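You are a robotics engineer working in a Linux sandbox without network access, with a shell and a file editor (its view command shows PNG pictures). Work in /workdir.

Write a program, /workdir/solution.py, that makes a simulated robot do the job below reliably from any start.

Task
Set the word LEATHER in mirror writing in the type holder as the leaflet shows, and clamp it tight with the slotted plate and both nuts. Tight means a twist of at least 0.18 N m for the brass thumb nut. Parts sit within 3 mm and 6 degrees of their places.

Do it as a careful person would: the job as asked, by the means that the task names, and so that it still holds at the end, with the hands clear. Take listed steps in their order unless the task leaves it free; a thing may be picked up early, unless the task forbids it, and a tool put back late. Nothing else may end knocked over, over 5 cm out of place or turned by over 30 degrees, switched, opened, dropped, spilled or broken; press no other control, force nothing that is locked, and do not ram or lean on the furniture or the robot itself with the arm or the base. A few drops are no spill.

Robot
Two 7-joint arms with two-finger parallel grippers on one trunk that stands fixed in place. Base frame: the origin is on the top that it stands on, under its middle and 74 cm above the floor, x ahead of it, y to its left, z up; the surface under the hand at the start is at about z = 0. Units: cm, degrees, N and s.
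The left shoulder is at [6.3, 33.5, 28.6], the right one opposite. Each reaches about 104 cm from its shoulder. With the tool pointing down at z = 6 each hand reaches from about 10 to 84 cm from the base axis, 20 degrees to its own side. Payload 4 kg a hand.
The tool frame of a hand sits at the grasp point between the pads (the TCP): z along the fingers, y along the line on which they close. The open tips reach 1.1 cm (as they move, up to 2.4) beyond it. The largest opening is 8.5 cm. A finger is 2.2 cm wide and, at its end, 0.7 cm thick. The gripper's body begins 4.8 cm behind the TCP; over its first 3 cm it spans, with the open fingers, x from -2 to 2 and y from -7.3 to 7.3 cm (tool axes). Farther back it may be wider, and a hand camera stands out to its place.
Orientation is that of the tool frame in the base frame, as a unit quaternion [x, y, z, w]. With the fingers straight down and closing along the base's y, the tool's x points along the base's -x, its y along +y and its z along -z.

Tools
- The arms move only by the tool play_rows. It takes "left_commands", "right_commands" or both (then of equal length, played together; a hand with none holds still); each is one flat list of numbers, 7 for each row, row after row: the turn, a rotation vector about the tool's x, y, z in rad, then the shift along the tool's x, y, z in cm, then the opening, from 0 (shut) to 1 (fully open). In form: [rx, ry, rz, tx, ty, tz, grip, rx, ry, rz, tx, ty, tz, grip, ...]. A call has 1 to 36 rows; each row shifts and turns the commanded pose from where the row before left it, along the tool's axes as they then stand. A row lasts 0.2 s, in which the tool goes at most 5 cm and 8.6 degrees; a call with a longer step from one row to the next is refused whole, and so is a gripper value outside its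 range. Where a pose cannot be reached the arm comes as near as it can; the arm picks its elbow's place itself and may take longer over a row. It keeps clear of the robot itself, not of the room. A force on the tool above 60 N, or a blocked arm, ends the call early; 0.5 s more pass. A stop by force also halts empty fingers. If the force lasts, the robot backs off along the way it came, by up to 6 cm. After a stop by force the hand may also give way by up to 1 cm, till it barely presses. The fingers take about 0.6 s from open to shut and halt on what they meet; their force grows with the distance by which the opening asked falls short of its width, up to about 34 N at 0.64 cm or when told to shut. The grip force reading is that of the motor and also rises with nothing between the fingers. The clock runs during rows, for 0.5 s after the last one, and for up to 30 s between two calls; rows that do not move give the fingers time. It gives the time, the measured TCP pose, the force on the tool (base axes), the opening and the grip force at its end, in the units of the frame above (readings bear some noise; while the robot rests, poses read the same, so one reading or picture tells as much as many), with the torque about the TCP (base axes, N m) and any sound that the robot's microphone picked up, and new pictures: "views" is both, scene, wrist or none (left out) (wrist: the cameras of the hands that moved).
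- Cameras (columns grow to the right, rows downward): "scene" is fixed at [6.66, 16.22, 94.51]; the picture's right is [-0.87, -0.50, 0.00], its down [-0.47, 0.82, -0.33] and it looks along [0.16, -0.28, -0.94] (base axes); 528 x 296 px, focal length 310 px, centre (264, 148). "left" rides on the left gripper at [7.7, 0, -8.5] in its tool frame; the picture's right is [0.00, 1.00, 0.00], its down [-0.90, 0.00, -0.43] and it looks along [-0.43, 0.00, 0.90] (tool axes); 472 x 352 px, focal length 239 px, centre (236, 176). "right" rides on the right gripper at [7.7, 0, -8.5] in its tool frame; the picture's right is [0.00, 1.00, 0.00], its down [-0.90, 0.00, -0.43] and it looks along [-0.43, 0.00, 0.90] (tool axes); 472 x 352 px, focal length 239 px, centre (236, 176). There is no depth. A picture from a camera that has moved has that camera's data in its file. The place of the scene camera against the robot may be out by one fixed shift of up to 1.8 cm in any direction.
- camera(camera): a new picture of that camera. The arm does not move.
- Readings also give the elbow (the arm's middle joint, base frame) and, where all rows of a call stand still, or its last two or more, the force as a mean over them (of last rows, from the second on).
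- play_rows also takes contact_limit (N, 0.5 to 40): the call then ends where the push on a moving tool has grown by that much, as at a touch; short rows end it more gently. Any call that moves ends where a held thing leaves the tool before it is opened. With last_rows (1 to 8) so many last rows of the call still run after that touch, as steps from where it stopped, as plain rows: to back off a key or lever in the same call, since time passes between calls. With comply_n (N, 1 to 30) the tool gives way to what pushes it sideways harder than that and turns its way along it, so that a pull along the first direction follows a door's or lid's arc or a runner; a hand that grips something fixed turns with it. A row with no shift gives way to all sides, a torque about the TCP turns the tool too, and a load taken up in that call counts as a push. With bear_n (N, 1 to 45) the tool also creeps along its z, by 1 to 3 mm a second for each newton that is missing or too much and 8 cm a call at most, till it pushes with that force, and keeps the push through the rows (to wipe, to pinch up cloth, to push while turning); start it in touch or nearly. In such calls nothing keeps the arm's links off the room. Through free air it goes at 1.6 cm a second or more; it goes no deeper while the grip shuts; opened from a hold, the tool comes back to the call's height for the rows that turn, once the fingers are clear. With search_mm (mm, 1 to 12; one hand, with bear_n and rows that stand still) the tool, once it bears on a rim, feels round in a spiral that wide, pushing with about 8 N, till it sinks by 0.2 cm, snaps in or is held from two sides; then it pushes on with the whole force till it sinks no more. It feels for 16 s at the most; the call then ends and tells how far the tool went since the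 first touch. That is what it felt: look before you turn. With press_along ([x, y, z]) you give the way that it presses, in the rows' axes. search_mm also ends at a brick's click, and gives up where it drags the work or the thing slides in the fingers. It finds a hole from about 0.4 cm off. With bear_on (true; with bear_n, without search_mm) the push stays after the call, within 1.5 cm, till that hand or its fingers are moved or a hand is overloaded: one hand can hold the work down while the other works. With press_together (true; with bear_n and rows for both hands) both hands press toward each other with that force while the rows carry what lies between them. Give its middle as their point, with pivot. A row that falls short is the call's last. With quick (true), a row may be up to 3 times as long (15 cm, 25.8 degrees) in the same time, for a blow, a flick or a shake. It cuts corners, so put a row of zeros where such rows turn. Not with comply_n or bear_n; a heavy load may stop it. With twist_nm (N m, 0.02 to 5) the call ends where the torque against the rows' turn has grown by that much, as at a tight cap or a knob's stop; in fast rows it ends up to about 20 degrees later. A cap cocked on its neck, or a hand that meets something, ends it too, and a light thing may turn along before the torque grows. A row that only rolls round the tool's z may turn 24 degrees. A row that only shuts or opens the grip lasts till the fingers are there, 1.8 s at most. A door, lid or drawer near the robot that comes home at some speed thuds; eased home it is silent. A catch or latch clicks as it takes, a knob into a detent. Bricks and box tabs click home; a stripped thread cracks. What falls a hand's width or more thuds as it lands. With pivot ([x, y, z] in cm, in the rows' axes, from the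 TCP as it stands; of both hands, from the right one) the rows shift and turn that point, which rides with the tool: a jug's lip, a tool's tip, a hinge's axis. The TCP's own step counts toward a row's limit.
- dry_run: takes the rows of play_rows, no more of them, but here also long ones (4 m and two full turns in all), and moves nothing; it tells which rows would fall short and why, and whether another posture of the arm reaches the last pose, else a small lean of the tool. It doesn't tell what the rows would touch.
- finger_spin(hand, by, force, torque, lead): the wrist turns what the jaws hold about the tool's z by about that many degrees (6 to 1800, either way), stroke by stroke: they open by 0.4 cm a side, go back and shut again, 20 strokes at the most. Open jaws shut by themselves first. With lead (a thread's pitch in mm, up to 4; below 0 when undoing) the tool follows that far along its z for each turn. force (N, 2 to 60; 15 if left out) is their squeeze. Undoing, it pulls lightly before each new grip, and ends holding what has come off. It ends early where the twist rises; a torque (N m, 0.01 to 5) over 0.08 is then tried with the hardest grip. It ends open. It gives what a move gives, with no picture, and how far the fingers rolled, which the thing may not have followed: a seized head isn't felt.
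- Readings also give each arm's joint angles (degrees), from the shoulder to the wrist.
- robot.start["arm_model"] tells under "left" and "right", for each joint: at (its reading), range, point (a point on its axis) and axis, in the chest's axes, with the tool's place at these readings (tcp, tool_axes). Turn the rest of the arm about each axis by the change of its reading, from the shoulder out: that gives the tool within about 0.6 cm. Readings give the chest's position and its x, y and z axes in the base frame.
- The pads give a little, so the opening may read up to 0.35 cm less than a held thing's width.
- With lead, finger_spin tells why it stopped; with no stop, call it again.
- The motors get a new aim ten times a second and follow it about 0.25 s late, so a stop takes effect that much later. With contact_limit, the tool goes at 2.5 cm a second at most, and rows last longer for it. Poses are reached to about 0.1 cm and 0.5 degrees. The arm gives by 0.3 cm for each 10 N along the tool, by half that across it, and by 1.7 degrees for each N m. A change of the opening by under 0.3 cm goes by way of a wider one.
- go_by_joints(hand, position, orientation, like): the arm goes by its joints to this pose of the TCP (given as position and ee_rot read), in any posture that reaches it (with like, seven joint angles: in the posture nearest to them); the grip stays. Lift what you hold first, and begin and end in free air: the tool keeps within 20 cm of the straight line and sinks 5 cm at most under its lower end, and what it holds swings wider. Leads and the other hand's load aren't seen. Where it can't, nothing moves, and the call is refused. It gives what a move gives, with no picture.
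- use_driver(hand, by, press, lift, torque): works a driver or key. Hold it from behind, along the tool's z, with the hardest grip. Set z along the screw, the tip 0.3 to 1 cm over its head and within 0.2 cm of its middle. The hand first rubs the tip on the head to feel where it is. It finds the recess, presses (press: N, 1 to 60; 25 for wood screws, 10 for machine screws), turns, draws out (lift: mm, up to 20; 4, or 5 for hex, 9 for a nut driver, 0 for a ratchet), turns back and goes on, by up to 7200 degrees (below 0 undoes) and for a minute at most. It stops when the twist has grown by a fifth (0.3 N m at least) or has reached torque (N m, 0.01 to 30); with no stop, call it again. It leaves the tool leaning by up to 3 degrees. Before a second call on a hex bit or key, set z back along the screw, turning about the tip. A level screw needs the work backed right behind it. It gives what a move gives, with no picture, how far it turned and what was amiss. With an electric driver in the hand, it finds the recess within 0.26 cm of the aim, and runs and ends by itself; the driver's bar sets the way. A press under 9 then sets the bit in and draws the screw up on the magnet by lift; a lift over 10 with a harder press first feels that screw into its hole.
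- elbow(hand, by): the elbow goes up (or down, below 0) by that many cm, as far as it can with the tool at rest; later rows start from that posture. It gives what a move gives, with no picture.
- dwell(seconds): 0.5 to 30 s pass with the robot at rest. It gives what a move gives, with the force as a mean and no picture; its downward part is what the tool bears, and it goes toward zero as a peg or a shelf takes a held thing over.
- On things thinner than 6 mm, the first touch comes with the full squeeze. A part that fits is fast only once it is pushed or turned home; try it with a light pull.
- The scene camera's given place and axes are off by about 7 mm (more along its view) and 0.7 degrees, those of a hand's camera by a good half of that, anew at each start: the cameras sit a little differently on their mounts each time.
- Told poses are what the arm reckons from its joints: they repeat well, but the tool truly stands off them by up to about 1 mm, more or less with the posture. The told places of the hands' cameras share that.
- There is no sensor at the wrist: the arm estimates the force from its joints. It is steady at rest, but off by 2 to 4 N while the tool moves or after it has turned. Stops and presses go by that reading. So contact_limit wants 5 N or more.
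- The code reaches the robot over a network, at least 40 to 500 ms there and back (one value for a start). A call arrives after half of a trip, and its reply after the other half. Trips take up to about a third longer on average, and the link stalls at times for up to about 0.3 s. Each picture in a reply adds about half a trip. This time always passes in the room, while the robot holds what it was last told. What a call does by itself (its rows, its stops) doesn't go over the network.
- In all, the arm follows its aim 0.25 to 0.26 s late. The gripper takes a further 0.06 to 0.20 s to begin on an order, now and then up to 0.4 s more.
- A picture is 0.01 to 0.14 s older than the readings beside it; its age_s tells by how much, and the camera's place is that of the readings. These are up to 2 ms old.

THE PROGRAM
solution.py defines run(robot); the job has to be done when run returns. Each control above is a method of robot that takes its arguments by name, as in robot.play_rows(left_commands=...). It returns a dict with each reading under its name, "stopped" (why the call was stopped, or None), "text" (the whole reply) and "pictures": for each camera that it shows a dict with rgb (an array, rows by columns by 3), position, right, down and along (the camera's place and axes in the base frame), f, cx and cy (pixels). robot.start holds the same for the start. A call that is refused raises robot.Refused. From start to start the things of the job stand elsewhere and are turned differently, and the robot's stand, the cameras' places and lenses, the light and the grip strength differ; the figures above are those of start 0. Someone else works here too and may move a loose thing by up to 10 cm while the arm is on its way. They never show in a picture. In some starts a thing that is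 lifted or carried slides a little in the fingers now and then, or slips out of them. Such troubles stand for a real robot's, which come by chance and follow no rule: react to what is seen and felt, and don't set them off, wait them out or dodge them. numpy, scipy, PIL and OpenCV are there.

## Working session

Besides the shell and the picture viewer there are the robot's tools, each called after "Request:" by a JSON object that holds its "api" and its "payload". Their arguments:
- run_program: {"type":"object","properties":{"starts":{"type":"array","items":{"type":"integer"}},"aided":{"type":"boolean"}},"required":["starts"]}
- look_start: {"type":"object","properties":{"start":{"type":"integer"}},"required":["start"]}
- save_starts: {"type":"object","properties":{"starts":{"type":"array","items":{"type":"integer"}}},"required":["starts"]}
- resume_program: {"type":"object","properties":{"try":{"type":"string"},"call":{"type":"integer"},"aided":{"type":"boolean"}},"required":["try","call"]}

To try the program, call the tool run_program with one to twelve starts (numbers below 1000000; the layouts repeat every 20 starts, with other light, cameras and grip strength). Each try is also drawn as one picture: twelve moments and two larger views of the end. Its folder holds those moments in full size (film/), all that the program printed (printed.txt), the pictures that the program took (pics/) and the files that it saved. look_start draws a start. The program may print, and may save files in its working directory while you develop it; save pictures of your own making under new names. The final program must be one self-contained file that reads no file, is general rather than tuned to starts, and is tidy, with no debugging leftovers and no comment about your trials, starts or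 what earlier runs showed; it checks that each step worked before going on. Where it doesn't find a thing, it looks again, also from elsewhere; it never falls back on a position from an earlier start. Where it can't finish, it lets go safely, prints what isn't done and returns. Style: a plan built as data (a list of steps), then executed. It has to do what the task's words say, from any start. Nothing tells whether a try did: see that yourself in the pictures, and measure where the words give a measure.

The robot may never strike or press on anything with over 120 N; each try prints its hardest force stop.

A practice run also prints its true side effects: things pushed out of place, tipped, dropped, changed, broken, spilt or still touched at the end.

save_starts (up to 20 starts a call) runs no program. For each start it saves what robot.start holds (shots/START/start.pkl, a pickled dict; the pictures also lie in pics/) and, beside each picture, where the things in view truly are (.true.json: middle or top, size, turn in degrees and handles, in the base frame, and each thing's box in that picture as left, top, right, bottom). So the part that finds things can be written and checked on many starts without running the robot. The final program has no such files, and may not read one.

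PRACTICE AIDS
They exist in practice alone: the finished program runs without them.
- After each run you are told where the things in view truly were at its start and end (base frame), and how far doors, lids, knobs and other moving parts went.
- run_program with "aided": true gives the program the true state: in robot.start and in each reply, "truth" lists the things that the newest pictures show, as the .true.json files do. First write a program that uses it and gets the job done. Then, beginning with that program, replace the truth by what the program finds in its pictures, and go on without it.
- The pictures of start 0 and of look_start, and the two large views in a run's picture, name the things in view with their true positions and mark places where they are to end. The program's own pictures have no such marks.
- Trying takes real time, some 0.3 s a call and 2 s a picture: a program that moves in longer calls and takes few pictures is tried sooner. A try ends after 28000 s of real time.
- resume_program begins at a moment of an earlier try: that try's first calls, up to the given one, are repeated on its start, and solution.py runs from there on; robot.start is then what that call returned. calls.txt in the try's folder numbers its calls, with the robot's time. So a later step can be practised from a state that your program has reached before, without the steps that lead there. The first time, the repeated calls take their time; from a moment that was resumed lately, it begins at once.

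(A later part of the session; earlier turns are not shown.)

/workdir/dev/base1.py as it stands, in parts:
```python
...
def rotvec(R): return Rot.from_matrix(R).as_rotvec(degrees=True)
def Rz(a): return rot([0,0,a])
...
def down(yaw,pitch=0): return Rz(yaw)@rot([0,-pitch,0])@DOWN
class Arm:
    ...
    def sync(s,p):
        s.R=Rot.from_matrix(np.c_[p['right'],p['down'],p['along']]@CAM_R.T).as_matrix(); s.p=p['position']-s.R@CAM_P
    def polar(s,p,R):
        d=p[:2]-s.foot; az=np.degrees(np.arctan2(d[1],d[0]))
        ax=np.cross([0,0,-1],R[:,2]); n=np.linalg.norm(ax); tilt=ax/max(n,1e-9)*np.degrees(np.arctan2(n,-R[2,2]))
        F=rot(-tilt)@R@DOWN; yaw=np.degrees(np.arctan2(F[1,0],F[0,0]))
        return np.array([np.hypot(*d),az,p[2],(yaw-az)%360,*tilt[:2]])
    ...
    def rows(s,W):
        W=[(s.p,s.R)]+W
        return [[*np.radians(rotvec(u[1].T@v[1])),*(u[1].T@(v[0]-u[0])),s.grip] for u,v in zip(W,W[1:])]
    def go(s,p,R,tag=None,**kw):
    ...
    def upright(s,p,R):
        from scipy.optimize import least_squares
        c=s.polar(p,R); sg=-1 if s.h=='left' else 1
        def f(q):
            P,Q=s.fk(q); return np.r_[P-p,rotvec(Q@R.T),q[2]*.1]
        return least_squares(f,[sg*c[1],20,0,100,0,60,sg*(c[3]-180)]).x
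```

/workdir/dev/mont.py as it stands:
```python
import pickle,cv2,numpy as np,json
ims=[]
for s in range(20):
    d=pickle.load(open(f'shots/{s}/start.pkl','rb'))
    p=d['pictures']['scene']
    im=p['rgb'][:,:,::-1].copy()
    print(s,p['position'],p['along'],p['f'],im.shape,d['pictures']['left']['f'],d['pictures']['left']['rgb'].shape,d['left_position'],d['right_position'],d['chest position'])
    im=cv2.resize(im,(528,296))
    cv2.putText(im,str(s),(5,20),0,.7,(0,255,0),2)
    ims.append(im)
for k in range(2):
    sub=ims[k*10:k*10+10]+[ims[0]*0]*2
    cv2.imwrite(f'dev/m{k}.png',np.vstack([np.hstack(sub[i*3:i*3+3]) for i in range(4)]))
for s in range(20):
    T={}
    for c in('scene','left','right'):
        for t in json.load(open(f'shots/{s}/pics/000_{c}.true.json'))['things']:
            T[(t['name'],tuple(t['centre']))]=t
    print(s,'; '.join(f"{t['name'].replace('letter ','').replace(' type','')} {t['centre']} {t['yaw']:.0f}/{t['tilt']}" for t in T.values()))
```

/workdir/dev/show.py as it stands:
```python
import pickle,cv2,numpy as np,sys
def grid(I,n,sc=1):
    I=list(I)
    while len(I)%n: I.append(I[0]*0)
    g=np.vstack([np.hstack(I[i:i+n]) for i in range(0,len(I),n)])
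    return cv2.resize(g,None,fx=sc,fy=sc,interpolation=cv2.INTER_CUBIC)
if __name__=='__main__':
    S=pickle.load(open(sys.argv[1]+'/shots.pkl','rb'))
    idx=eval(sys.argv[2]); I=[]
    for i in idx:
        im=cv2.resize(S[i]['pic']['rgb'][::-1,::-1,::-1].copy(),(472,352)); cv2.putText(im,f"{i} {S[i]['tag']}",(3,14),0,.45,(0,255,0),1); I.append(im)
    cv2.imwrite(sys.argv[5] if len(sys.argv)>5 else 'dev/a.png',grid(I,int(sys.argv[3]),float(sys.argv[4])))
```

View /workdir/start0/pics/000_scene.png

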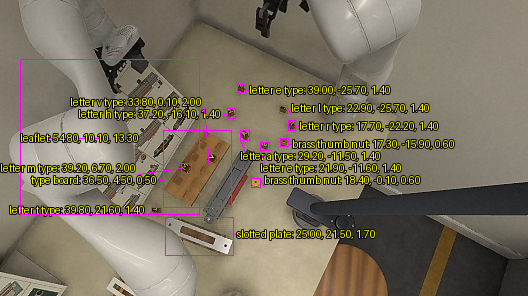

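```bash
cd /workdir && python dev/show.py runs/007_start20 "list(range(12))" 3 1 dev/a.png && python dev/show.py runs/004_start16 "[0,1,2,4,6,8,10,14,18,22,27,30]" 3 1 dev/b.png && python dev/mont.py | tail -20
```

```text
0 l [22.9, -25.7, 1.4] -76/0; e [39.0, -25.7, 1.4] -81/0; a [29.2, -11.5, 1.4] -95/0; t [39.8, 21.6, 1.4] 116/0; h [37.2, -16.1, 1.4] -32/0; e [21.9, -11.6, 1.4] 95/0; r [17.7, -22.2, 1.4] -138/0; slotted plate [25.0, 21.5, 1.7] 10/0; brass thumb nut [17.3, -15.9, 0.6] 64/0; brass thumb nut [18.4, -0.1, 0.6] 171/0; leaflet [54.8, 10.1, 13.3] -87/0; m [39.2, 6.7, 2.0] -90/0; v [33.8, 0.1, 2.0] -90/0; type board [36.5, 4.5, 0.5] -90/0
1 l [41.0, -15.9, 1.4] -82/0; e [34.3, -12.5, 1.4] -105/0; a [44.1, -19.8, 1.4] -39/0; t [43.0, 18.4, 1.4] -54/0; h [23.6, 18.8, 1.4] -2/0; e [29.6, -12.0, 1.4] 1/0; r [24.3, -6.8, 1.4] 86/0; slotted plate [37.0, 23.5, 1.7] 0/0; brass thumb nut [21.3, -25.3, 0.6] 107/0; brass thumb nut [17.9, 0.3, 0.6] -142/0; leaflet [62.2, 9.7, 13.3] -88/0; m [44.2, 6.7, 2.0] -90/0; v [38.8, 0.1, 2.0] -90/0; type board [41.5, 4.5, 0.5] -90/0; plate rest [37.0, 23.5, 0.7] -90/0
2 l [16.6, 7.5, 1.4] -111/0; e [38.9, -21.5, 1.4] -109/0; a [33.8, -4.6, 1.4] -153/0; t [43.6, -15.6, 1.4] -136/0; h [36.3, 31.6, 1.4] 110/0; e [31.4, -27.2, 1.4] 23/0; r [34.0, 11.2, 1.4] 142/0; slotted plate [33.6, 22.3, 1.7] 0/0; brass thumb nut [30.4, -19.4, 0.6] -50/0; brass thumb nut [21.4, -6.5, 0.6] 132/0; leaflet [59.4, -1.6, 13.3] -92/0; v [38.8, -4.9, 2.0] -90/0; m [44.2, 1.7, 2.0] -90/0; type board [41.5, -0.5, 0.5] -90/0; plate rest [33.6, 22.3, 0.7] -90/0; white stiffener frame [34.0, 38.7, 1.5] 0/0
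3 l [28.3, -13.6, 1.4] 95/0; e [23.1, -5.1, 1.4] 87/0; a [49.1, -8.6, 1.4] -174/0; t [37.1, 18.3, 1.4] -108/0; h [48.9, 15.3, 1.4] -5/0; e [33.7, 13.5, 1.4] -3/0; r [18.0, 4.4, 1.4] 16/0; slotted plate [37.2, 25.8, 1.7] -16/0; brass thumb nut [30.6, -19.1, 0.6] -123/0; brass thumb nut [15.1, -7.3, 0.6] 121/0; m [44.2, 6.7, 2.0] -90/0; leaflet [61.8, 2.1, 13.3] -90/0; type board [41.5, 4.5, 0.5] -90/0; plate rest [37.2, 25.8, 0.7] -106/0; v [38.8, 0.1, 2.0] -90/0; white stiffener frame [34.0, 43.7, 1.5] 0/0
4 l [13.9, -6.8, 1.4] 80/0; e [23.2, -2.3, 1.4] 19/0; a [49.3, 2.6, 1.4] -163/0; t [33.3, -29.0, 1.4] 13/0; h [32.8, -23.2, 1.4] -6/0; e [32.9, 8.0, 0.7] 16/90; r [33.9, 24.1, 1.4] 12/0; slotted plate [36.7, 14.2, 1.7] 1/0; brass thumb nut [21.5, -7.9, 0.6] 6/0; brass thumb nut [48.2, -20.7, 0.6] 145/0; v [38.8, -9.9, 2.0] -90/0; leaflet [62.1, -6.6, 13.3] -89/0; plate rest [36.7, 14.2, 0.7] -89/0; type board [41.5, -5.5, 0.5] -90/0; m [44.2, -3.3, 2.0] -90/0; white stiffener frame [34.0, 33.7, 1.5] 0/0
5 l [29.4, -10.9, 1.4] 133/0; e [41.1, -13.8, 1.4] -118/0; a [30.4, -23.0, 1.4] -171/0; t [38.2, 21.0, 1.4] -126/0; h [36.8, 12.7, 1.4] -16/0; e [35.3, -15.0, 1.4] 46/0; r [16.8, -12.2, 1.4] -18/0; slotted plate [24.7, 18.6, 1.7] 2/0; brass thumb nut [25.3, -19.8, 0.6] -44/0; brass thumb nut [30.9, -29.3, 0.6] -21/0; leaflet [56.9, -0.2, 13.3] -92/0; m [39.2, 1.7, 2.0] -90/0; v [33.8, -4.9, 2.0] -90/0; type board [36.5, -0.5, 0.5] -90/0; plate rest [24.7, 18.6, 0.7] -88/0
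6 l [19.5, -8.4, 1.4] 170/0; e [28.6, -25.1, 1.4] 87/0; a [15.7, -1.9, 1.4] -151/0; t [24.8, 28.0, 1.4] 167/0; h [29.9, 5.5, 1.4] -106/0; e [26.5, -18.7, 1.4] 166/0; r [37.0, -26.5, 1.4] 103/0; slotted plate [21.9, 16.7, 1.7] 8/0; brass thumb nut [20.7, -21.3, 0.6] -50/0; brass thumb nut [36.4, -16.5, 0.6] 17/0; leaflet [54.4, -12.7, 13.3] -95/0; m [39.2, 1.7, 2.0] -90/0; type board [36.5, -0.5, 0.5] -90/0; v [33.8, -4.9, 2.0] -90/0
7 l [29.0, -16.5, 1.4] -132/0; e [37.3, 30.7, 1.4] -138/0; a [12.8, 1.7, 1.4] -11/0; t [27.7, -11.8, 1.4] -40/0; h [37.4, -11.8, 1.4] -54/0; e [38.5, 17.8, 1.4] 9/0; r [11.8, 7.4, 1.4] 90/0; slotted plate [25.6, 21.3, 1.7] -10/0; brass thumb nut [12.8, -12.8, 0.6] -8/0; brass thumb nut [3.6, -10.6, 0.6] -4/0; leaflet [50.9, 4.5, 13.3] -90/0; m [34.2, 6.7, 2.0] -90/0; v [28.8, 0.1, 2.0] -90/0; type board [31.5, 4.5, 0.5] -90/0; plate rest [25.6, 21.3, 0.7] -100/0
8 l [34.2, 6.0, 1.4] 101/0; e [25.9, 19.5, 1.4] 53/0; a [48.1, -9.6, 1.4] -145/0; t [40.3, -23.1, 1.4] 36/0; h [18.5, -13.1, 1.4] -147/0; e [28.7, -12.9, 1.4] -88/0; r [24.5, -15.4, 1.4] 100/0; slotted plate [36.4, 24.8, 1.7] 3/0; brass thumb nut [46.2, -21.1, 0.6] -26/0; brass thumb nut [38.9, -10.3, 0.6] -149/0; m [44.2, 6.7, 2.0] -90/0; v [38.8, 0.1, 2.0] -90/0; type board [41.5, 4.5, 0.5] -90/0; leaflet [60.9, 4.5, 13.3] -90/0; plate rest [36.4, 24.8, 0.7] -87/0
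9 l [19.0, 7.4, 1.4] -83/0; e [35.7, 18.2, 1.4] -146/0; a [26.1, -15.0, 1.4] 77/0; t [25.0, 11.6, 1.4] -125/0; h [21.1, -0.9, 1.4] 80/0; e [34.0, -20.3, 1.4] -90/0; r [41.2, -17.3, 1.4] -86/0; slotted plate [27.4, 29.2, 1.7] 33/0; brass thumb nut [15.7, 12.9, 0.6] 117/0; brass thumb nut [37.0, -12.3, 0.6] -80/0; leaflet [60.1, 12.0, 13.3] -86/0; m [44.2, 6.7, 2.0] -90/0; type board [41.5, 4.5, 0.5] -90/0; v [38.8, 0.1, 2.0] -90/0; plate rest [27.4, 29.2, 0.7] -57/0; white stiffener frame [34.0, 43.7, 1.5] 0/0
10 l [39.6, 34.2, 1.4] 92/0; e [38.2, -23.4, 1.4] 133/0; a [21.4, -20.4, 1.4] -86/0; t [18.7, 11.2, 1.4] -91/0; h [35.8, 29.9, 1.4] -25/0; e [35.6, -12.8, 1.4] -55/0; r [26.1, 29.9, 1.4] -156/0; slotted plate [38.9, 22.2, 1.7] -1/0; brass thumb nut [20.8, 0.8, 0.6] 144/0; brass thumb nut [22.3, 5.8, 0.6] -178/0; black zip [34.0, 50.3, 1.7] 0/0; white stiffener frame [34.0, 43.7, 1.5] 0/0; v [38.8, 0.1, 2.0] -90/0; zip rest [34.0, 47.0, 0.7] -90/0; m [44.2, 6.7, 2.0] -90/0; type board [41.5, 4.5, 0.5] -90/0
11 l [39.9, 6.9, 2.0] -96/0; e [17.5, -8.8, 1.4] 13/0; a [23.5, 3.1, 1.4] 136/0; t [35.9, -8.2, 1.4] 1/0; h [20.9, -1.7, 1.4] 168/0; e [41.0, -14.7, 1.4] -149/0; r [42.0, -19.3, 1.4] -95/0; slotted plate [30.9, 29.1, 1.7] -19/0; brass thumb nut [26.1, -12.6, 0.6] 64/0; brass thumb nut [32.3, -13.9, 0.6] 1/0; m [45.5, 8.3, 2.0] -96/0; type board [42.6, 6.3, 0.5] -96/0; v [39.5, 2.2, 2.0] -96/0; leaflet [60.8, -0.4, 13.3] -88/0; plate rest [30.9, 29.1, 0.7] -109/0; white stiffener frame [34.0, 43.7, 1.5] 0/0
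12 l [22.6, 18.9, 1.4] -176/0; e [40.1, 32.1, 1.4] 150/0; a [34.0, -0.1, 1.4] -102/0; t [48.0, 15.0, 1.4] -112/0; h [32.5, 16.4, 1.6] 121/12; e [34.4, 6.2, 1.4] -56/0; r [17.7, 6.7, 1.4] 91/0; slotted plate [35.8, 24.8, 1.7] -11/0; brass thumb nut [28.8, -20.9, 0.6] 86/0; brass thumb nut [14.2, -3.7, 0.6] 147/0; v [38.8, 0.1, 2.0] -90/0; type board [41.5, 4.5, 0.5] -90/0; m [44.2, 6.7, 2.0] -90/0; leaflet [61.4, 7.4, 13.3] -88/0; plate rest [35.8, 24.8, 0.7] -101/0; white stiffener frame [34.0, 43.7, 1.5] 0/0
13 l [34.0, -1.2, 1.4] 156/0; e [46.8, 21.5, 1.4] 57/0; a [22.8, -8.7, 1.4] 166/0; t [32.4, 31.2, 1.4] 169/0; h [27.0, -23.6, 1.4] -15/0; e [38.1, -12.5, 1.4] -152/0; r [22.9, 9.9, 1.4] 91/0; slotted plate [30.7, 21.9, 1.7] 4/0; brass thumb nut [23.4, -1.8, 0.6] -114/0; brass thumb nut [29.0, -13.9, 0.6] -176/0; m [44.2, 6.7, 2.0] -90/0; type board [41.5, 4.5, 0.5] -90/0; v [38.8, 0.1, 2.0] -90/0; plate rest [30.7, 21.9, 0.7] -86/0; leaflet [60.1, -5.5, 13.3] -86/0; white stiffener frame [34.0, 43.7, 1.5] 0/0
14 l [33.7, 2.2, 1.4] 131/0; e [23.1, -0.4, 1.4] 175/0; a [23.1, 12.8, 1.4] -66/0; t [15.9, 4.7, 1.4] 170/0; h [44.6, -10.4, 1.4] -22/0; e [24.3, -17.9, 1.4] 45/0; r [26.3, -11.8, 1.4] -21/0; slotted plate [38.9, 26.6, 1.7] 2/0; brass thumb nut [30.5, -11.7, 0.6] -99/0; brass thumb nut [40.0, -11.7, 0.6] -158/0; leaflet [61.2, 11.4, 13.3] -91/0; m [44.2, 6.7, 2.0] -90/0; plate rest [38.9, 26.6, 0.7] -88/0; v [38.8, 0.1, 2.0] -90/0; type board [41.5, 4.5, 0.5] -90/0; white stiffener frame [34.0, 43.7, 1.5] 0/0
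15 l [22.3, 7.7, 1.4] 15/0; e [42.2, 24.3, 1.4] -66/0; a [34.2, -25.2, 1.4] 29/0; t [34.3, -3.9, 1.4] 152/0; h [25.5, -14.7, 1.4] 57/0; e [42.6, -19.8, 1.4] 153/0; r [38.2, -10.1, 1.4] 180/0; slotted plate [28.2, 24.4, 1.7] -13/0; brass thumb nut [27.3, -20.3, 0.6] -81/0; brass thumb nut [37.8, -19.4, 0.6] 25/0; leaflet [60.2, 0.9, 13.3] -88/0; m [44.2, 6.7, 2.0] -90/0; type board [41.5, 4.5, 0.5] -90/0; v [38.8, 0.1, 2.0] -90/0; plate rest [28.2, 24.4, 0.7] -103/0
16 l [25.0, -23.7, 1.4] -79/0; e [16.3, -0.4, 1.4] 168/0; a [24.0, -2.0, 1.4] -19/0; t [44.2, -22.8, 1.4] 132/0; h [43.2, 29.0, 1.4] 67/0; e [35.9, -19.4, 1.4] 32/0; r [34.6, -13.3, 1.4] 109/0; slotted plate [30.8, 21.0, 1.7] -7/0; brass thumb nut [44.5, -11.4, 0.6] 127/0; brass thumb nut [27.2, -17.4, 0.6] 28/0; leaflet [59.6, 6.2, 13.3] -88/0; m [44.2, 6.7, 2.0] -90/0; v [38.8, 0.1, 2.0] -90/0; plate rest [30.8, 21.0, 0.7] -97/0; type board [41.5, 4.5, 0.5] -90/0; white stiffener frame [34.0, 43.7, 1.5] 0/0
17 l [13.1, -2.3, 1.4] 32/0; e [32.6, 21.3, 1.4] 63/0; a [20.5, -24.7, 1.4] -135/0; t [7.6, 10.5, 1.4] -11/0; h [40.2, -15.6, 1.4] -17/0; e [28.2, 29.0, 1.4] 119/0; r [33.3, -10.1, 1.4] -127/0; slotted plate [17.4, 22.3, 1.7] 9/0; brass thumb nut [9.0, -14.1, 0.6] -114/0; brass thumb nut [30.2, -14.8, 0.6] 17/0; leaflet [50.9, 9.6, 13.3] -89/0; m [34.2, 6.7, 2.0] -90/0; v [28.8, 0.1, 2.0] -90/0; type board [31.5, 4.5, 0.5] -90/0
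18 e [18.1, 35.1, 1.4] -101/0; a [33.8, -11.2, 1.4] -173/0; t [22.0, -14.6, 1.4] 166/0; h [26.1, -17.0, 1.4] 50/0; e [29.6, -12.7, 1.4] 84/0; r [6.6, 7.7, 1.4] -38/0; slotted plate [25.4, 23.4, 1.7] -17/0; leaflet [50.5, 5.6, 13.3] -89/0; type board [31.5, 4.5, 0.5] -90/0; v [28.8, 0.1, 2.0] -90/0
19 l [47.6, 30.8, 1.4] -23/0; e [16.8, 14.5, 1.4] 135/0; a [21.7, 0.6, 1.4] -80/0; t [42.8, -16.5, 1.4] -68/0; h [29.4, -22.1, 1.4] 30/0; e [34.9, 0.3, 1.4] -17/0; r [34.2, 9.9, 1.4] -31/0; slotted plate [35.1, 24.7, 1.7] 4/0; brass thumb nut [40.9, -10.3, 0.6] 128/0; brass thumb nut [36.0, -17.4, 0.6] 31/0; plate rest [35.1, 24.7, 0.7] -86/0; leaflet [60.3, 5.9, 13.3] -91/0; white stiffener frame [34.0, 43.7, 1.5] 0/0; m [44.2, 6.7, 2.0] -90/0; v [38.8, 0.1, 2.0] -90/0; zip rest [34.0, 47.0, 0.7] -90/0
```

View /workdir/dev/a.png

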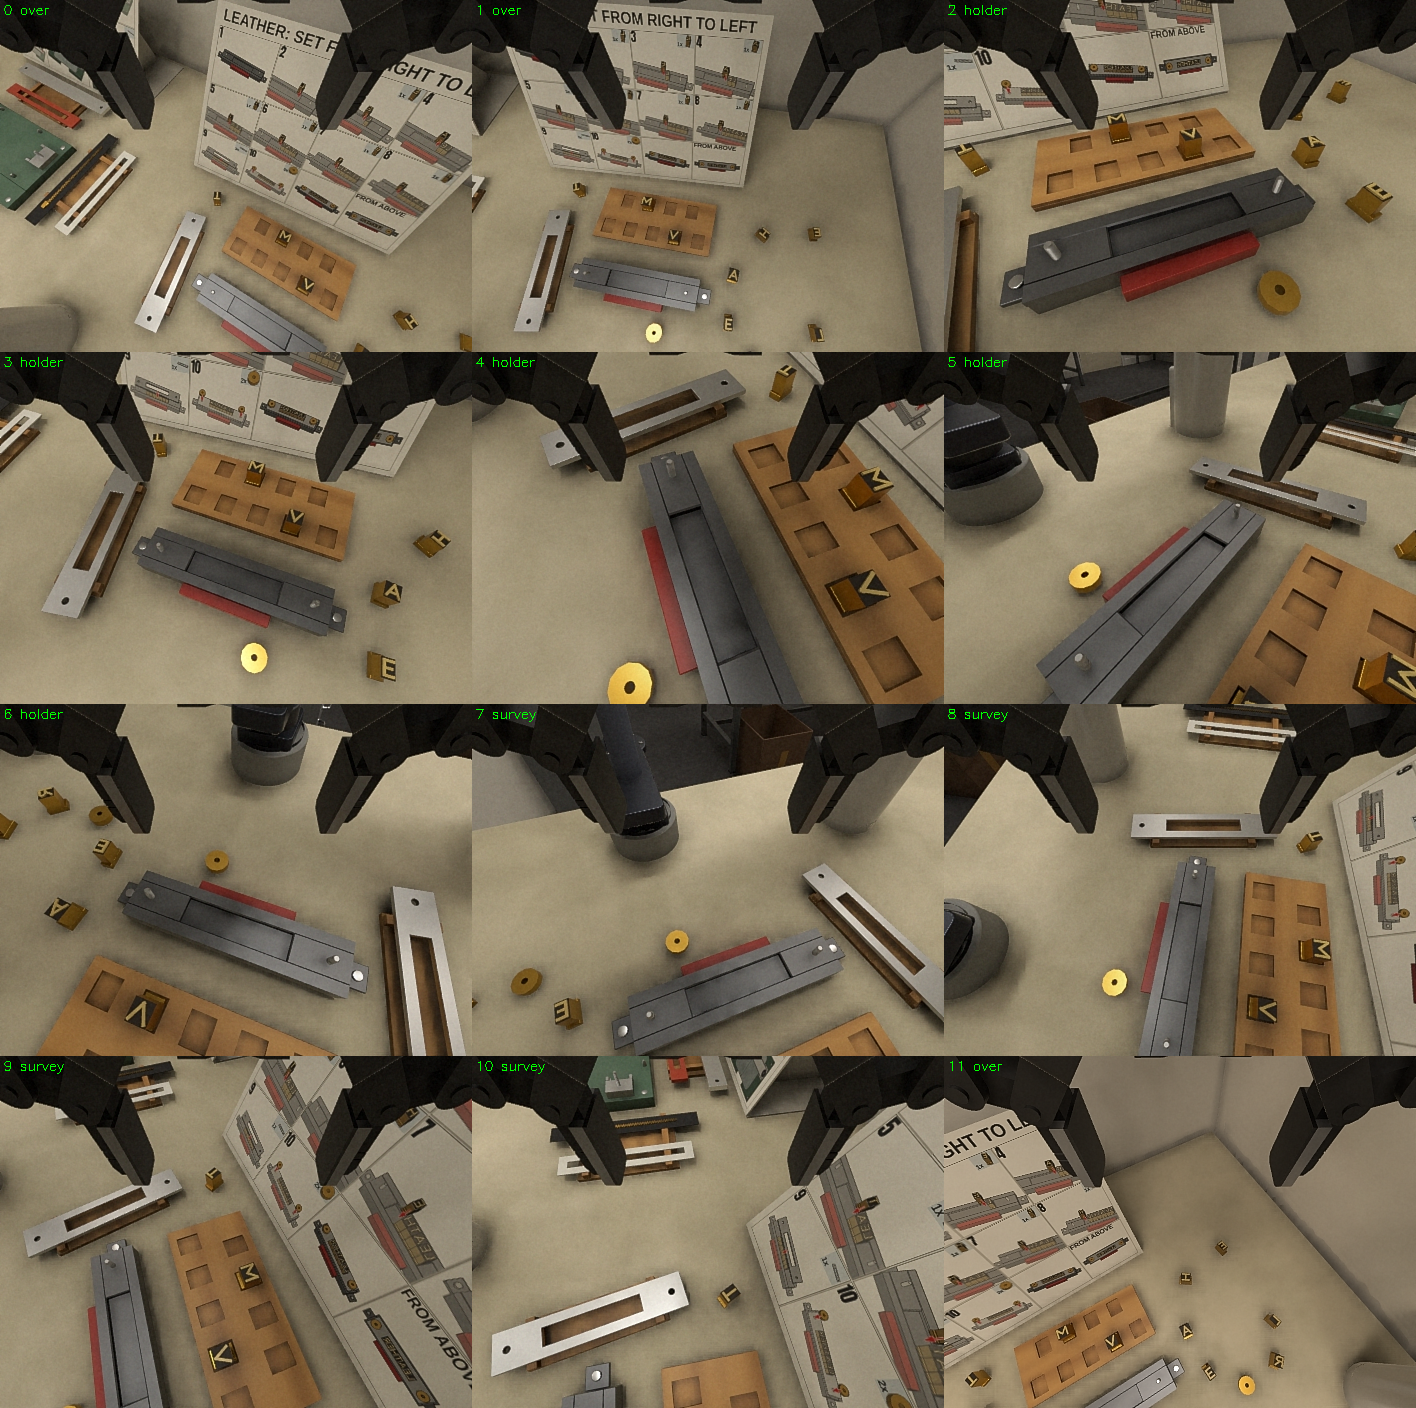

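View /workdir/dev/b.png

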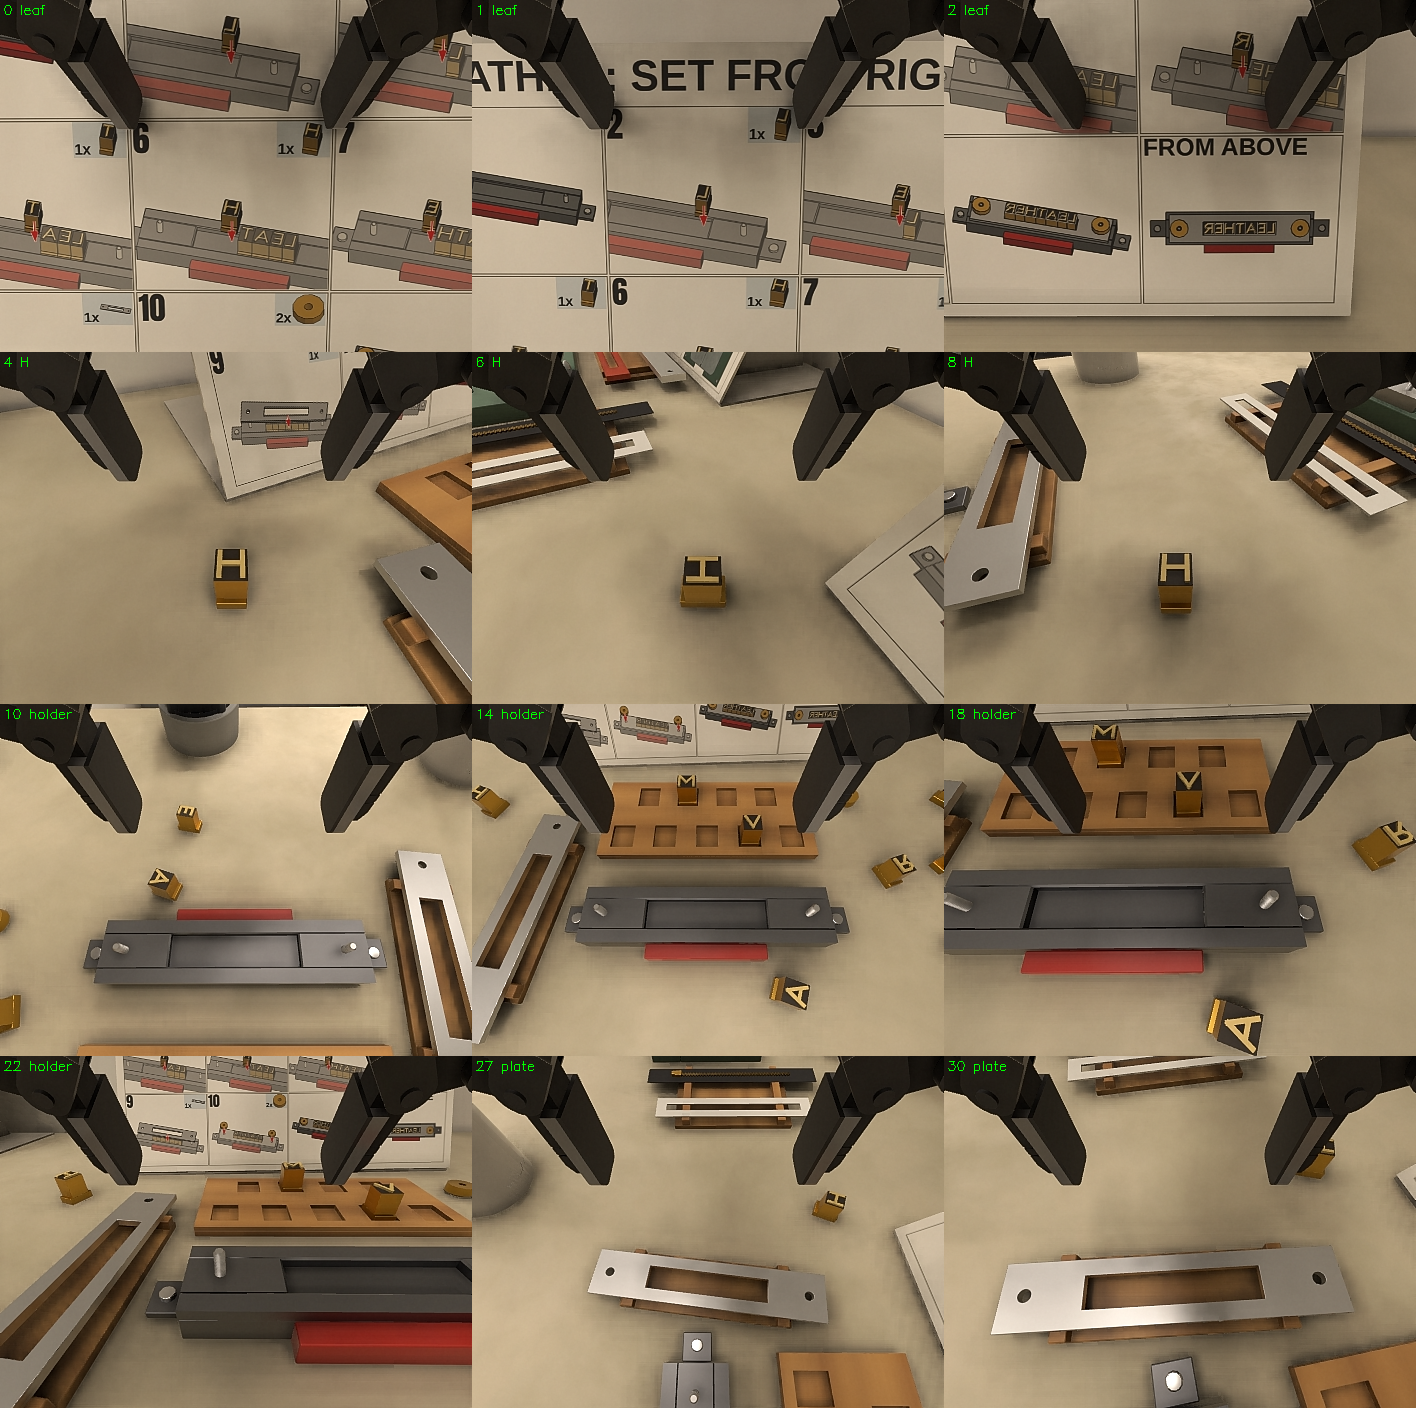

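```bash
cd /workdir && cat > dev/exp1.py <<'EOF'
def print(*a):
    with open('log.txt','a') as f: f.write(' '.join(str(x) for x in a)+'\n')
def brief(r,h):
    extra=[l for l in r['text'].split('\n') if not l.startswith(('left_','right_','time','chest')) and 'allow a turn' not in l]
    return f"t {r['time']} p {np.round(r[h+'_position'],2)} F {np.round(r[h+'_force'],1)} T {np.round(r[h+'_torque'],2)} w {r[h+'_grip_width']} g {r[h+'_grasp_force']} {extra}"
def snap(a,tag):
    r=a.r.camera(camera=a.h); a.shots.append(dict(pic=r['pictures'][a.h],tag=tag,hand=a.h,truth=r.get('truth'),w=a.last[a.h+'_grip_width']))
    p,R=a.p,a.R; a.sync(r['pictures'][a.h]); 
    near=[(t['name'],t['centre'],t['yaw'],t['tilt']) for t in r['truth'] if np.linalg.norm(np.array(t['centre'])-a.p)<5]
    print('  snap',len(a.shots)-1,tag,'tcp',a.p,'err',a.p-p,rotvec(a.R@R.T),near); a.p,a.R=p,R
    pickle.dump(a.shots,open('shots.pkl','wb'))
    return r
def lin(a,p,step=1.5,still=0,**kw):
    p=np.array(p,float); n=max(1,int(np.ceil(np.linalg.norm(p-a.p)/step)))
    W=[(a.p+(p-a.p)*(i+1)/n,a.R) for i in range(n)]+[(p,a.R)]*still
    r=a.r.play_rows(**{a.h+'_commands':[float(v) for row in a.rows(W) for v in row]},**kw); a.last=r; a.p=p
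    if r['stopped'] or 'bear_n' in kw: a.sync(a.r.camera(camera=a.h)['pictures'][a.h])
    print('  lin',p,kw,brief(r,a.h)); return r
def grip(a,w):
    a.grip=w/8.5; return lin(a,a.p)
def run(robot):
    shots=[]; L=Arm(robot,'left',shots); R=Arm(robot,'right',shots)
    def parkpose(a):
        sg=1 if a.h=='left' else -1
        return np.array([52,30*sg,60.]),down(180-4*sg,-45)
    for a in(L,R):
        p,Q=parkpose(a); q=a.upright(p,Q)
        r=robot.go_by_joints(hand=a.h,position=list(p),orientation=list(Rot.from_matrix(Q).as_quat()),like=list(q)); a.last=r; a.p,a.R=p,Q
    truth=robot.camera(camera='scene')['truth']
    T={t['name']:t for t in truth}
    bx,by=T['type board']['centre'][:2]; O=np.array([round((bx-11.5)/5)*5,round((by+.5)/5)*5-.5,0])
    cur=[None]
    def use(p):
        a=L if p[1]>-3 else R
        if np.linalg.norm(p[:2]-a.foot)<28: a=R if a is L else L
        if cur[0] not in(None,a):
            b=cur[0]; b.go([b.p[0],b.p[1],35],b.R); b.go(*parkpose(b))
        if cur[0] is not a: a.go([34,0,35],down(90 if a is L else -90))
        cur[0]=a; return a
    def best(a,p,yaws): return min(yaws,key=lambda y:abs(a.polar(p,down(y))[3]-180))
    def refresh(a,t,tag):
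        r=snap(a,tag); c=[u for u in r['truth'] if u['name']==t['name'] and u['centre'][2]<2.5]
        u=min(c,key=lambda u:np.linalg.norm(np.array(u['centre'])-t['centre'])) if c else t
        if np.linalg.norm(np.array(u['centre'])-t['centre'])>.2: print('MOVED',t,u)
        return u
    Wd=dict(l=1.2,e=1.3,a=1.7,t=1.4,h=1.6,r=1.5); edge=5.14; left=list(truth)
    for k,ch in enumerate('leather'):
        t=next(t for t in left if t['name']==f'letter {ch} type'); left.remove(t); w=Wd[ch]
        p=np.array(t['centre']); a=use(p); print('TYPE',ch,a.h,t)
        a.grip=3.4/8.5; a.go([p[0],p[1],11],down(best(a,p,[t['yaw'],t['yaw']+180])))
        t=refresh(a,t,'hover '+ch); p=np.array(t['centre'])
        yaw=best(a,p,[t['yaw'],t['yaw']+180]); d=1.2-w/2
        g=p-d*Rz(t['yaw'])[:,0]; z0=p[2]-1.4; a.go([g[0],g[1],z0+6.5],down(yaw)); snap(a,'low '+ch)
        lin(a,[g[0],g[1],z0+3.5],still=1); grip(a,0); snap(a,'gripped '+ch); lin(a,[g[0],g[1],10])
        X=edge-.03-w/2; edge-=w+.03
        q=O+Rz(-90)@[X-d,0,0]; a.go(q+[0,.3,9],down(yaw-t['yaw']-90)); snap(a,'carried '+ch)
        lin(a,q+[0,.3,6.1],contact_limit=8); lin(a,q+[0,0,6.0]); snap(a,'above '+ch)
        lin(a,q+[0,0,5.1],step=.15,contact_limit=8); snap(a,'in '+ch)
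        grip(a,2.6); lin(a,a.p+[0,0,4]); snap(a,'set '+ch)
    t=T['slotted plate']; p=np.array(t['centre']); a=use(p); print('PLATE',a.h,t)
    a.grip=6/8.5; yaw=best(a,p,[t['yaw'],t['yaw']+180]); a.go([p[0],p[1],11],down(yaw)); t=refresh(a,t,'hover plate'); p=np.array(t['centre'])
    yaw=best(a,p,[t['yaw'],t['yaw']+180]); a.go([p[0],p[1],7],down(yaw)); snap(a,'low plate')
    lin(a,[p[0],p[1],3.65],still=1); grip(a,0); snap(a,'gripped plate'); lin(a,[p[0],p[1],10])
    a.go(O+[0,0,10],down(yaw-t['yaw']-90)); snap(a,'carried plate'); lin(a,O+[0,0,6.95],still=1); snap(a,'above plate')
    lin(a,O+[0,0,4.5],step=.15,contact_limit=8); snap(a,'in plate'); grip(a,5.5); lin(a,a.p+[0,0,6]); snap(a,'set plate')
    for t,s in zip([t for t in truth if 'nut' in t['name']],(1,-1)):
        p=np.array(t['centre']); a=use(p); print('NUT',a.h,t)
        a.grip=4/8.5; yaw=best(a,p,range(0,360,30)); a.go([p[0],p[1],9],down(yaw)); t=refresh(a,t,'hover nut'); p=np.array(t['centre'])
        a.go([p[0],p[1],6],down(yaw)); snap(a,'low nut')
        lin(a,[p[0],p[1],2.6],still=1); grip(a,0); snap(a,'gripped nut'); lin(a,[p[0],p[1],10])
        q=O+Rz(-90)@[8.6*s,0,0]; a.go(q+[0,0,10],down(best(a,q,[90,-90]))); snap(a,'carried nut'); lin(a,q+[0,0,6.7],still=1); snap(a,'above nut')
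        lin(a,q+[0,0,5.2],step=.1,contact_limit=6); snap(a,'on nut')
        for i in range(4):
            r=robot.finger_spin(hand=a.h,by=1080,force=15,torque=.25,lead=1); a.last=r; print('  spin',brief(r,a.h),{k:v for k,v in r.items() if not k.startswith(('left','right','chest','text','pictures','truth'))})
            a.sync(snap(a,'spun nut')['pictures'][a.h])
            if r['stopped']: break
        a.grip=4/8.5; lin(a,a.p+[0,0,5]); snap(a,'set nut')
    a.grip=1
    for yaw in(90,20,160): a.go(O+[0,0,14],down(yaw*(1 if a is L else -1)),'final')
    pickle.dump(shots,open('shots.pkl','wb'))
EOF
cat dev/base1.py dev/exp1.py > solution.py && python -c "import solution"
```

```text
(no output)
```

Request:
{"api": "run_program", "payload": {"starts": [1,0,9,10], "aided": true}}

```text
start 1: the program crashed; ended at 16 s after 3 calls; force stops 0; side effects: none; picture: runs/008_start1/film.png
truly, at the start (base frame, cm): letter l type middle [41.0, -15.9, 1.4], turned -82.0 degrees; letter e type middle [34.3, -12.5, 1.4], turned -105.0 degrees; letter a type middle [44.1, -19.8, 1.4], turned -39.0 degrees; letter t type middle [43.0, 18.4, 1.4], turned -54.0 degrees; letter h type middle [23.6, 18.8, 1.4], turned -2.0 degrees; letter e type middle [29.6, -12.0, 1.4], turned 1.0 degrees; letter r type middle [24.3, -6.8, 1.4], turned 86.0 degrees; slotted plate middle [37.0, 23.5, 1.7], turned 0.0 degrees; brass thumb nut middle [21.3, -25.3, 0.6], turned 107.0 degrees; brass thumb nut middle [17.9, 0.3, 0.6], turned -142.0 degrees; leaflet middle [62.2, 9.7, 13.3], turned -88.0 degrees; letter m type middle [44.2, 6.7, 2.0], turned -90.0 degrees; letter v type middle [38.8, 0.1, 2.0], turned -90.0 degrees; type board middle [41.5, 4.5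, 0.5], turned -90.0 degrees; plate rest middle [37.0, 23.5, 0.7], turned -90.0 degrees
truly, at the end (base frame, cm): letter l type middle [41.0, -15.9, 1.4], turned -82.0 degrees; letter e type middle [34.3, -12.5, 1.4], turned -105.0 degrees; letter a type middle [44.1, -19.8, 1.4], turned -39.0 degrees; letter t type middle [43.0, 18.4, 1.4], turned -54.0 degrees; letter h type middle [23.6, 18.8, 1.4], turned -2.0 degrees; letter e type middle [29.6, -12.0, 1.4], turned 1.0 degrees; letter r type middle [24.3, -6.8, 1.4], turned 86.0 degrees; slotted plate middle [37.0, 23.5, 1.7], turned 0.0 degrees; brass thumb nut middle [21.3, -25.3, 0.6], turned 107.0 degrees; brass thumb nut middle [17.9, 0.3, 0.6], turned -142.0 degrees
Traceback (most recent call last):
  File "solution.py", line 93, in run
    bx,by=T['type board']['centre'][:2]; O=np.array([round((bx-11.5)/5)*5,round((by+.5)/5)*5-.5,0])
          ~^^^^^^^^^^^^^^
KeyError: 'type board'

start 0: the program crashed; ended at 16 s after 3 calls; force stops 0; side effects: none; picture: runs/008_start0/film.png
truly, at the start (base frame, cm): letter l type middle [22.9, -25.7, 1.4], turned -76.0 degrees; letter e type middle [39.0, -25.7, 1.4], turned -81.0 degrees; letter a type middle [29.2, -11.5, 1.4], turned -95.0 degrees; letter t type middle [39.8, 21.6, 1.4], turned 116.0 degrees; letter h type middle [37.2, -16.1, 1.4], turned -32.0 degrees; letter e type middle [21.9, -11.6, 1.4], turned 95.0 degrees; letter r type middle [17.7, -22.2, 1.4], turned -138.0 degrees; slotted plate middle [25.0, 21.5, 1.7], turned 10.0 degrees; brass thumb nut middle [17.3, -15.9, 0.6], turned 64.0 degrees; brass thumb nut middle [18.4, -0.1, 0.6], turned 171.0 degrees; leaflet middle [54.8, 10.1, 13.3], turned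 -87.0 degrees; letter m type middle [39.2, 6.7, 2.0], turned -90.0 degrees; letter v type middle [33.8, 0.1, 2.0], turned -90.0 degrees; type board middle [36.5, 4.5, 0.5], turned -90.0 degrees
truly, at the end (base frame, cm): letter l type middle [22.9, -25.7, 1.4], turned -76.0 degrees; letter e type middle [39.0, -25.7, 1.4], turned -81.0 degrees; letter a type middle [29.2, -11.5, 1.4], turned -95.0 degrees; letter t type middle [39.8, 21.6, 1.4], turned 116.0 degrees; letter h type middle [37.2, -16.1, 1.4], turned -32.0 degrees; letter e type middle [21.9, -11.6, 1.4], turned 95.0 degrees; letter r type middle [17.7, -22.2, 1.4], turned -138.0 degrees; slotted plate middle [25.0, 21.5, 1.7], turned 10.0 degrees; brass thumb nut middle [17.3, -15.9, 0.6], turned 64.0 degrees; brass thumb nut middle [18.4, -0.1, 0.6], turned 171.0 degrees
Traceback (most recent call last):
  File "solution.py", line 93, in run
    bx,by=T['type board']['centre'][:2]; O=np.array([round((bx-11.5)/5)*5,round((by+.5)/5)*5-.5,0])
          ~^^^^^^^^^^^^^^
KeyError: 'type board'

start 9: the program crashed; ended at 17 s after 3 calls; force stops 0; side effects: none; picture: runs/008_start9/film.png
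truly, at the start (base frame, cm): letter l type middle [19.0, 7.4, 1.4], turned -83.0 degrees; letter e type middle [35.7, 18.2, 1.4], turned -146.0 degrees; letter a type middle [26.1, -15.0, 1.4], turned 77.0 degrees; letter t type middle [25.0, 11.6, 1.4], turned -125.0 degrees; letter h type middle [21.1, -0.9, 1.4], turned 80.0 degrees; letter e type middle [34.0, -20.3, 1.4], turned -90.0 degrees; letter r type middle [41.2, -17.3, 1.4], turned -86.0 degrees; slotted plate middle [27.4, 29.2, 1.7], turned 33.0 degrees; brass thumb nut middle [15.7, 12.9, 0.6], turned 117.0 degrees; brass thumb nut middle [37.0, -12.3, 0.6], turned -80.0 degrees; leaflet middle [60.1, 12.0, 13.3], turned -86.0 degrees; letter m type middle [44.2, 6.7, 2.0], turned -90.0 degrees; type board middle [41.5, 4.5, 0.5], turned -90.0 degrees; letter v type middle [38.8, 0.1, 2.0], turned -90.0 degrees; plate rest middle [27.4, 29.2, 0.7], turned -57.0 degrees; white stiffener frame middle [34.0, 43.7, 1.5], turned 0.0 degrees
truly, at the end (base frame, cm): letter l type middle [19.0, 7.4, 1.4], turned -83.0 degrees; letter e type middle [35.7, 18.2, 1.4], turned -146.0 degrees; letter a type middle [26.1, -15.0, 1.4], turned 77.0 degrees; letter t type middle [25.0, 11.6, 1.4], turned -125.0 degrees; letter h type middle [21.1, -0.9, 1.4], turned 80.0 degrees; letter e type middle [34.0, -20.3, 1.4], turned -90.0 degrees; letter r type middle [41.2, -17.3, 1.4], turned -86.0 degrees; slotted plate middle [27.4, 29.2, 1.7], turned 33.0 degrees; brass thumb nut middle [15.7, 12.9, 0.6], turned 117.0 degrees; brass thumb nut middle [37.0, -12.3, 0.6], turned -80.0 degrees
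Traceback (most recent call last):
  File "solution.py", line 93, in run
    bx,by=T['type board']['centre'][:2]; O=np.array([round((bx-11.5)/5)*5,round((by+.5)/5)*5-.5,0])
          ~^^^^^^^^^^^^^^
KeyError: 'type board'

start 10: the program crashed; ended at 16 s after 3 calls; force stops 0; side effects: none; picture: runs/008_start10/film.png
truly, at the start (base frame, cm): letter l type middle [39.6, 34.2, 1.4], turned 92.0 degrees; letter e type middle [38.2, -23.4, 1.4], turned 133.0 degrees; letter a type middle [21.4, -20.4, 1.4], turned -86.0 degrees; letter t type middle [18.7, 11.2, 1.4], turned -91.0 degrees; letter h type middle [35.8, 29.9, 1.4], turned -25.0 degrees; letter e type middle [35.6, -12.8, 1.4], turned -55.0 degrees; letter r type middle [26.1, 29.9, 1.4], turned -156.0 degrees; slotted plate middle [38.9, 22.2, 1.7], turned -1.0 degrees; brass thumb nut middle [20.8, 0.8, 0.6], turned 144.0 degrees; brass thumb nut middle [22.3, 5.8, 0.6], turned -178.0 degrees; black zip middle [34.0, 50.3, 1.7], turned 0.0 degrees; white stiffener frame middle [34.0, 43.7, 1.5], turned 0.0 degrees; letter v type middle [38.8, 0.1, 2.0], turned -90.0 degrees; zip rest middle [34.0, 47.0, 0.7], turned -90.0 degrees; letter m type middle [44.2, 6.7, 2.0], turned -90.0 degrees; type board middle [41.5, 4.5, 0.5], turned -90.0 degrees
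truly, at the end (base frame, cm): letter l type middle [39.6, 34.2, 1.4], turned 92.0 degrees; letter e type middle [38.2, -23.4, 1.4], turned 133.0 degrees; letter a type middle [21.4, -20.4, 1.4], turned -86.0 degrees; letter t type middle [18.7, 11.2, 1.4], turned -91.0 degrees; letter h type middle [35.8, 29.9, 1.4], turned -25.0 degrees; letter e type middle [35.6, -12.8, 1.4], turned -55.0 degrees; letter r type middle [26.1, 29.9, 1.4], turned -156.0 degrees; slotted plate middle [38.9, 22.2, 1.7], turned -1.0 degrees; brass thumb nut middle [20.8, 0.8, 0.6], turned 144.0 degrees; brass thumb nut middle [22.3, 5.8, 0.6], turned -178.0 degrees
Traceback (most recent call last):
  File "solution.py", line 93, in run
    bx,by=T['type board']['centre'][:2]; O=np.array([round((bx-11.5)/5)*5,round((by+.5)/5)*5-.5,0])
          ~^^^^^^^^^^^^^^
KeyError: 'type board'
```

```bash
cd /workdir && sed -i "s/    T={t\['name'\]:t for t in truth}/    T={t['name']:t for t in robot.start['truth']+truth}/" dev/exp1.py && cat dev/base1.py dev/exp1.py > solution.py && python -c "import solution"
```

```text
(no output)
```

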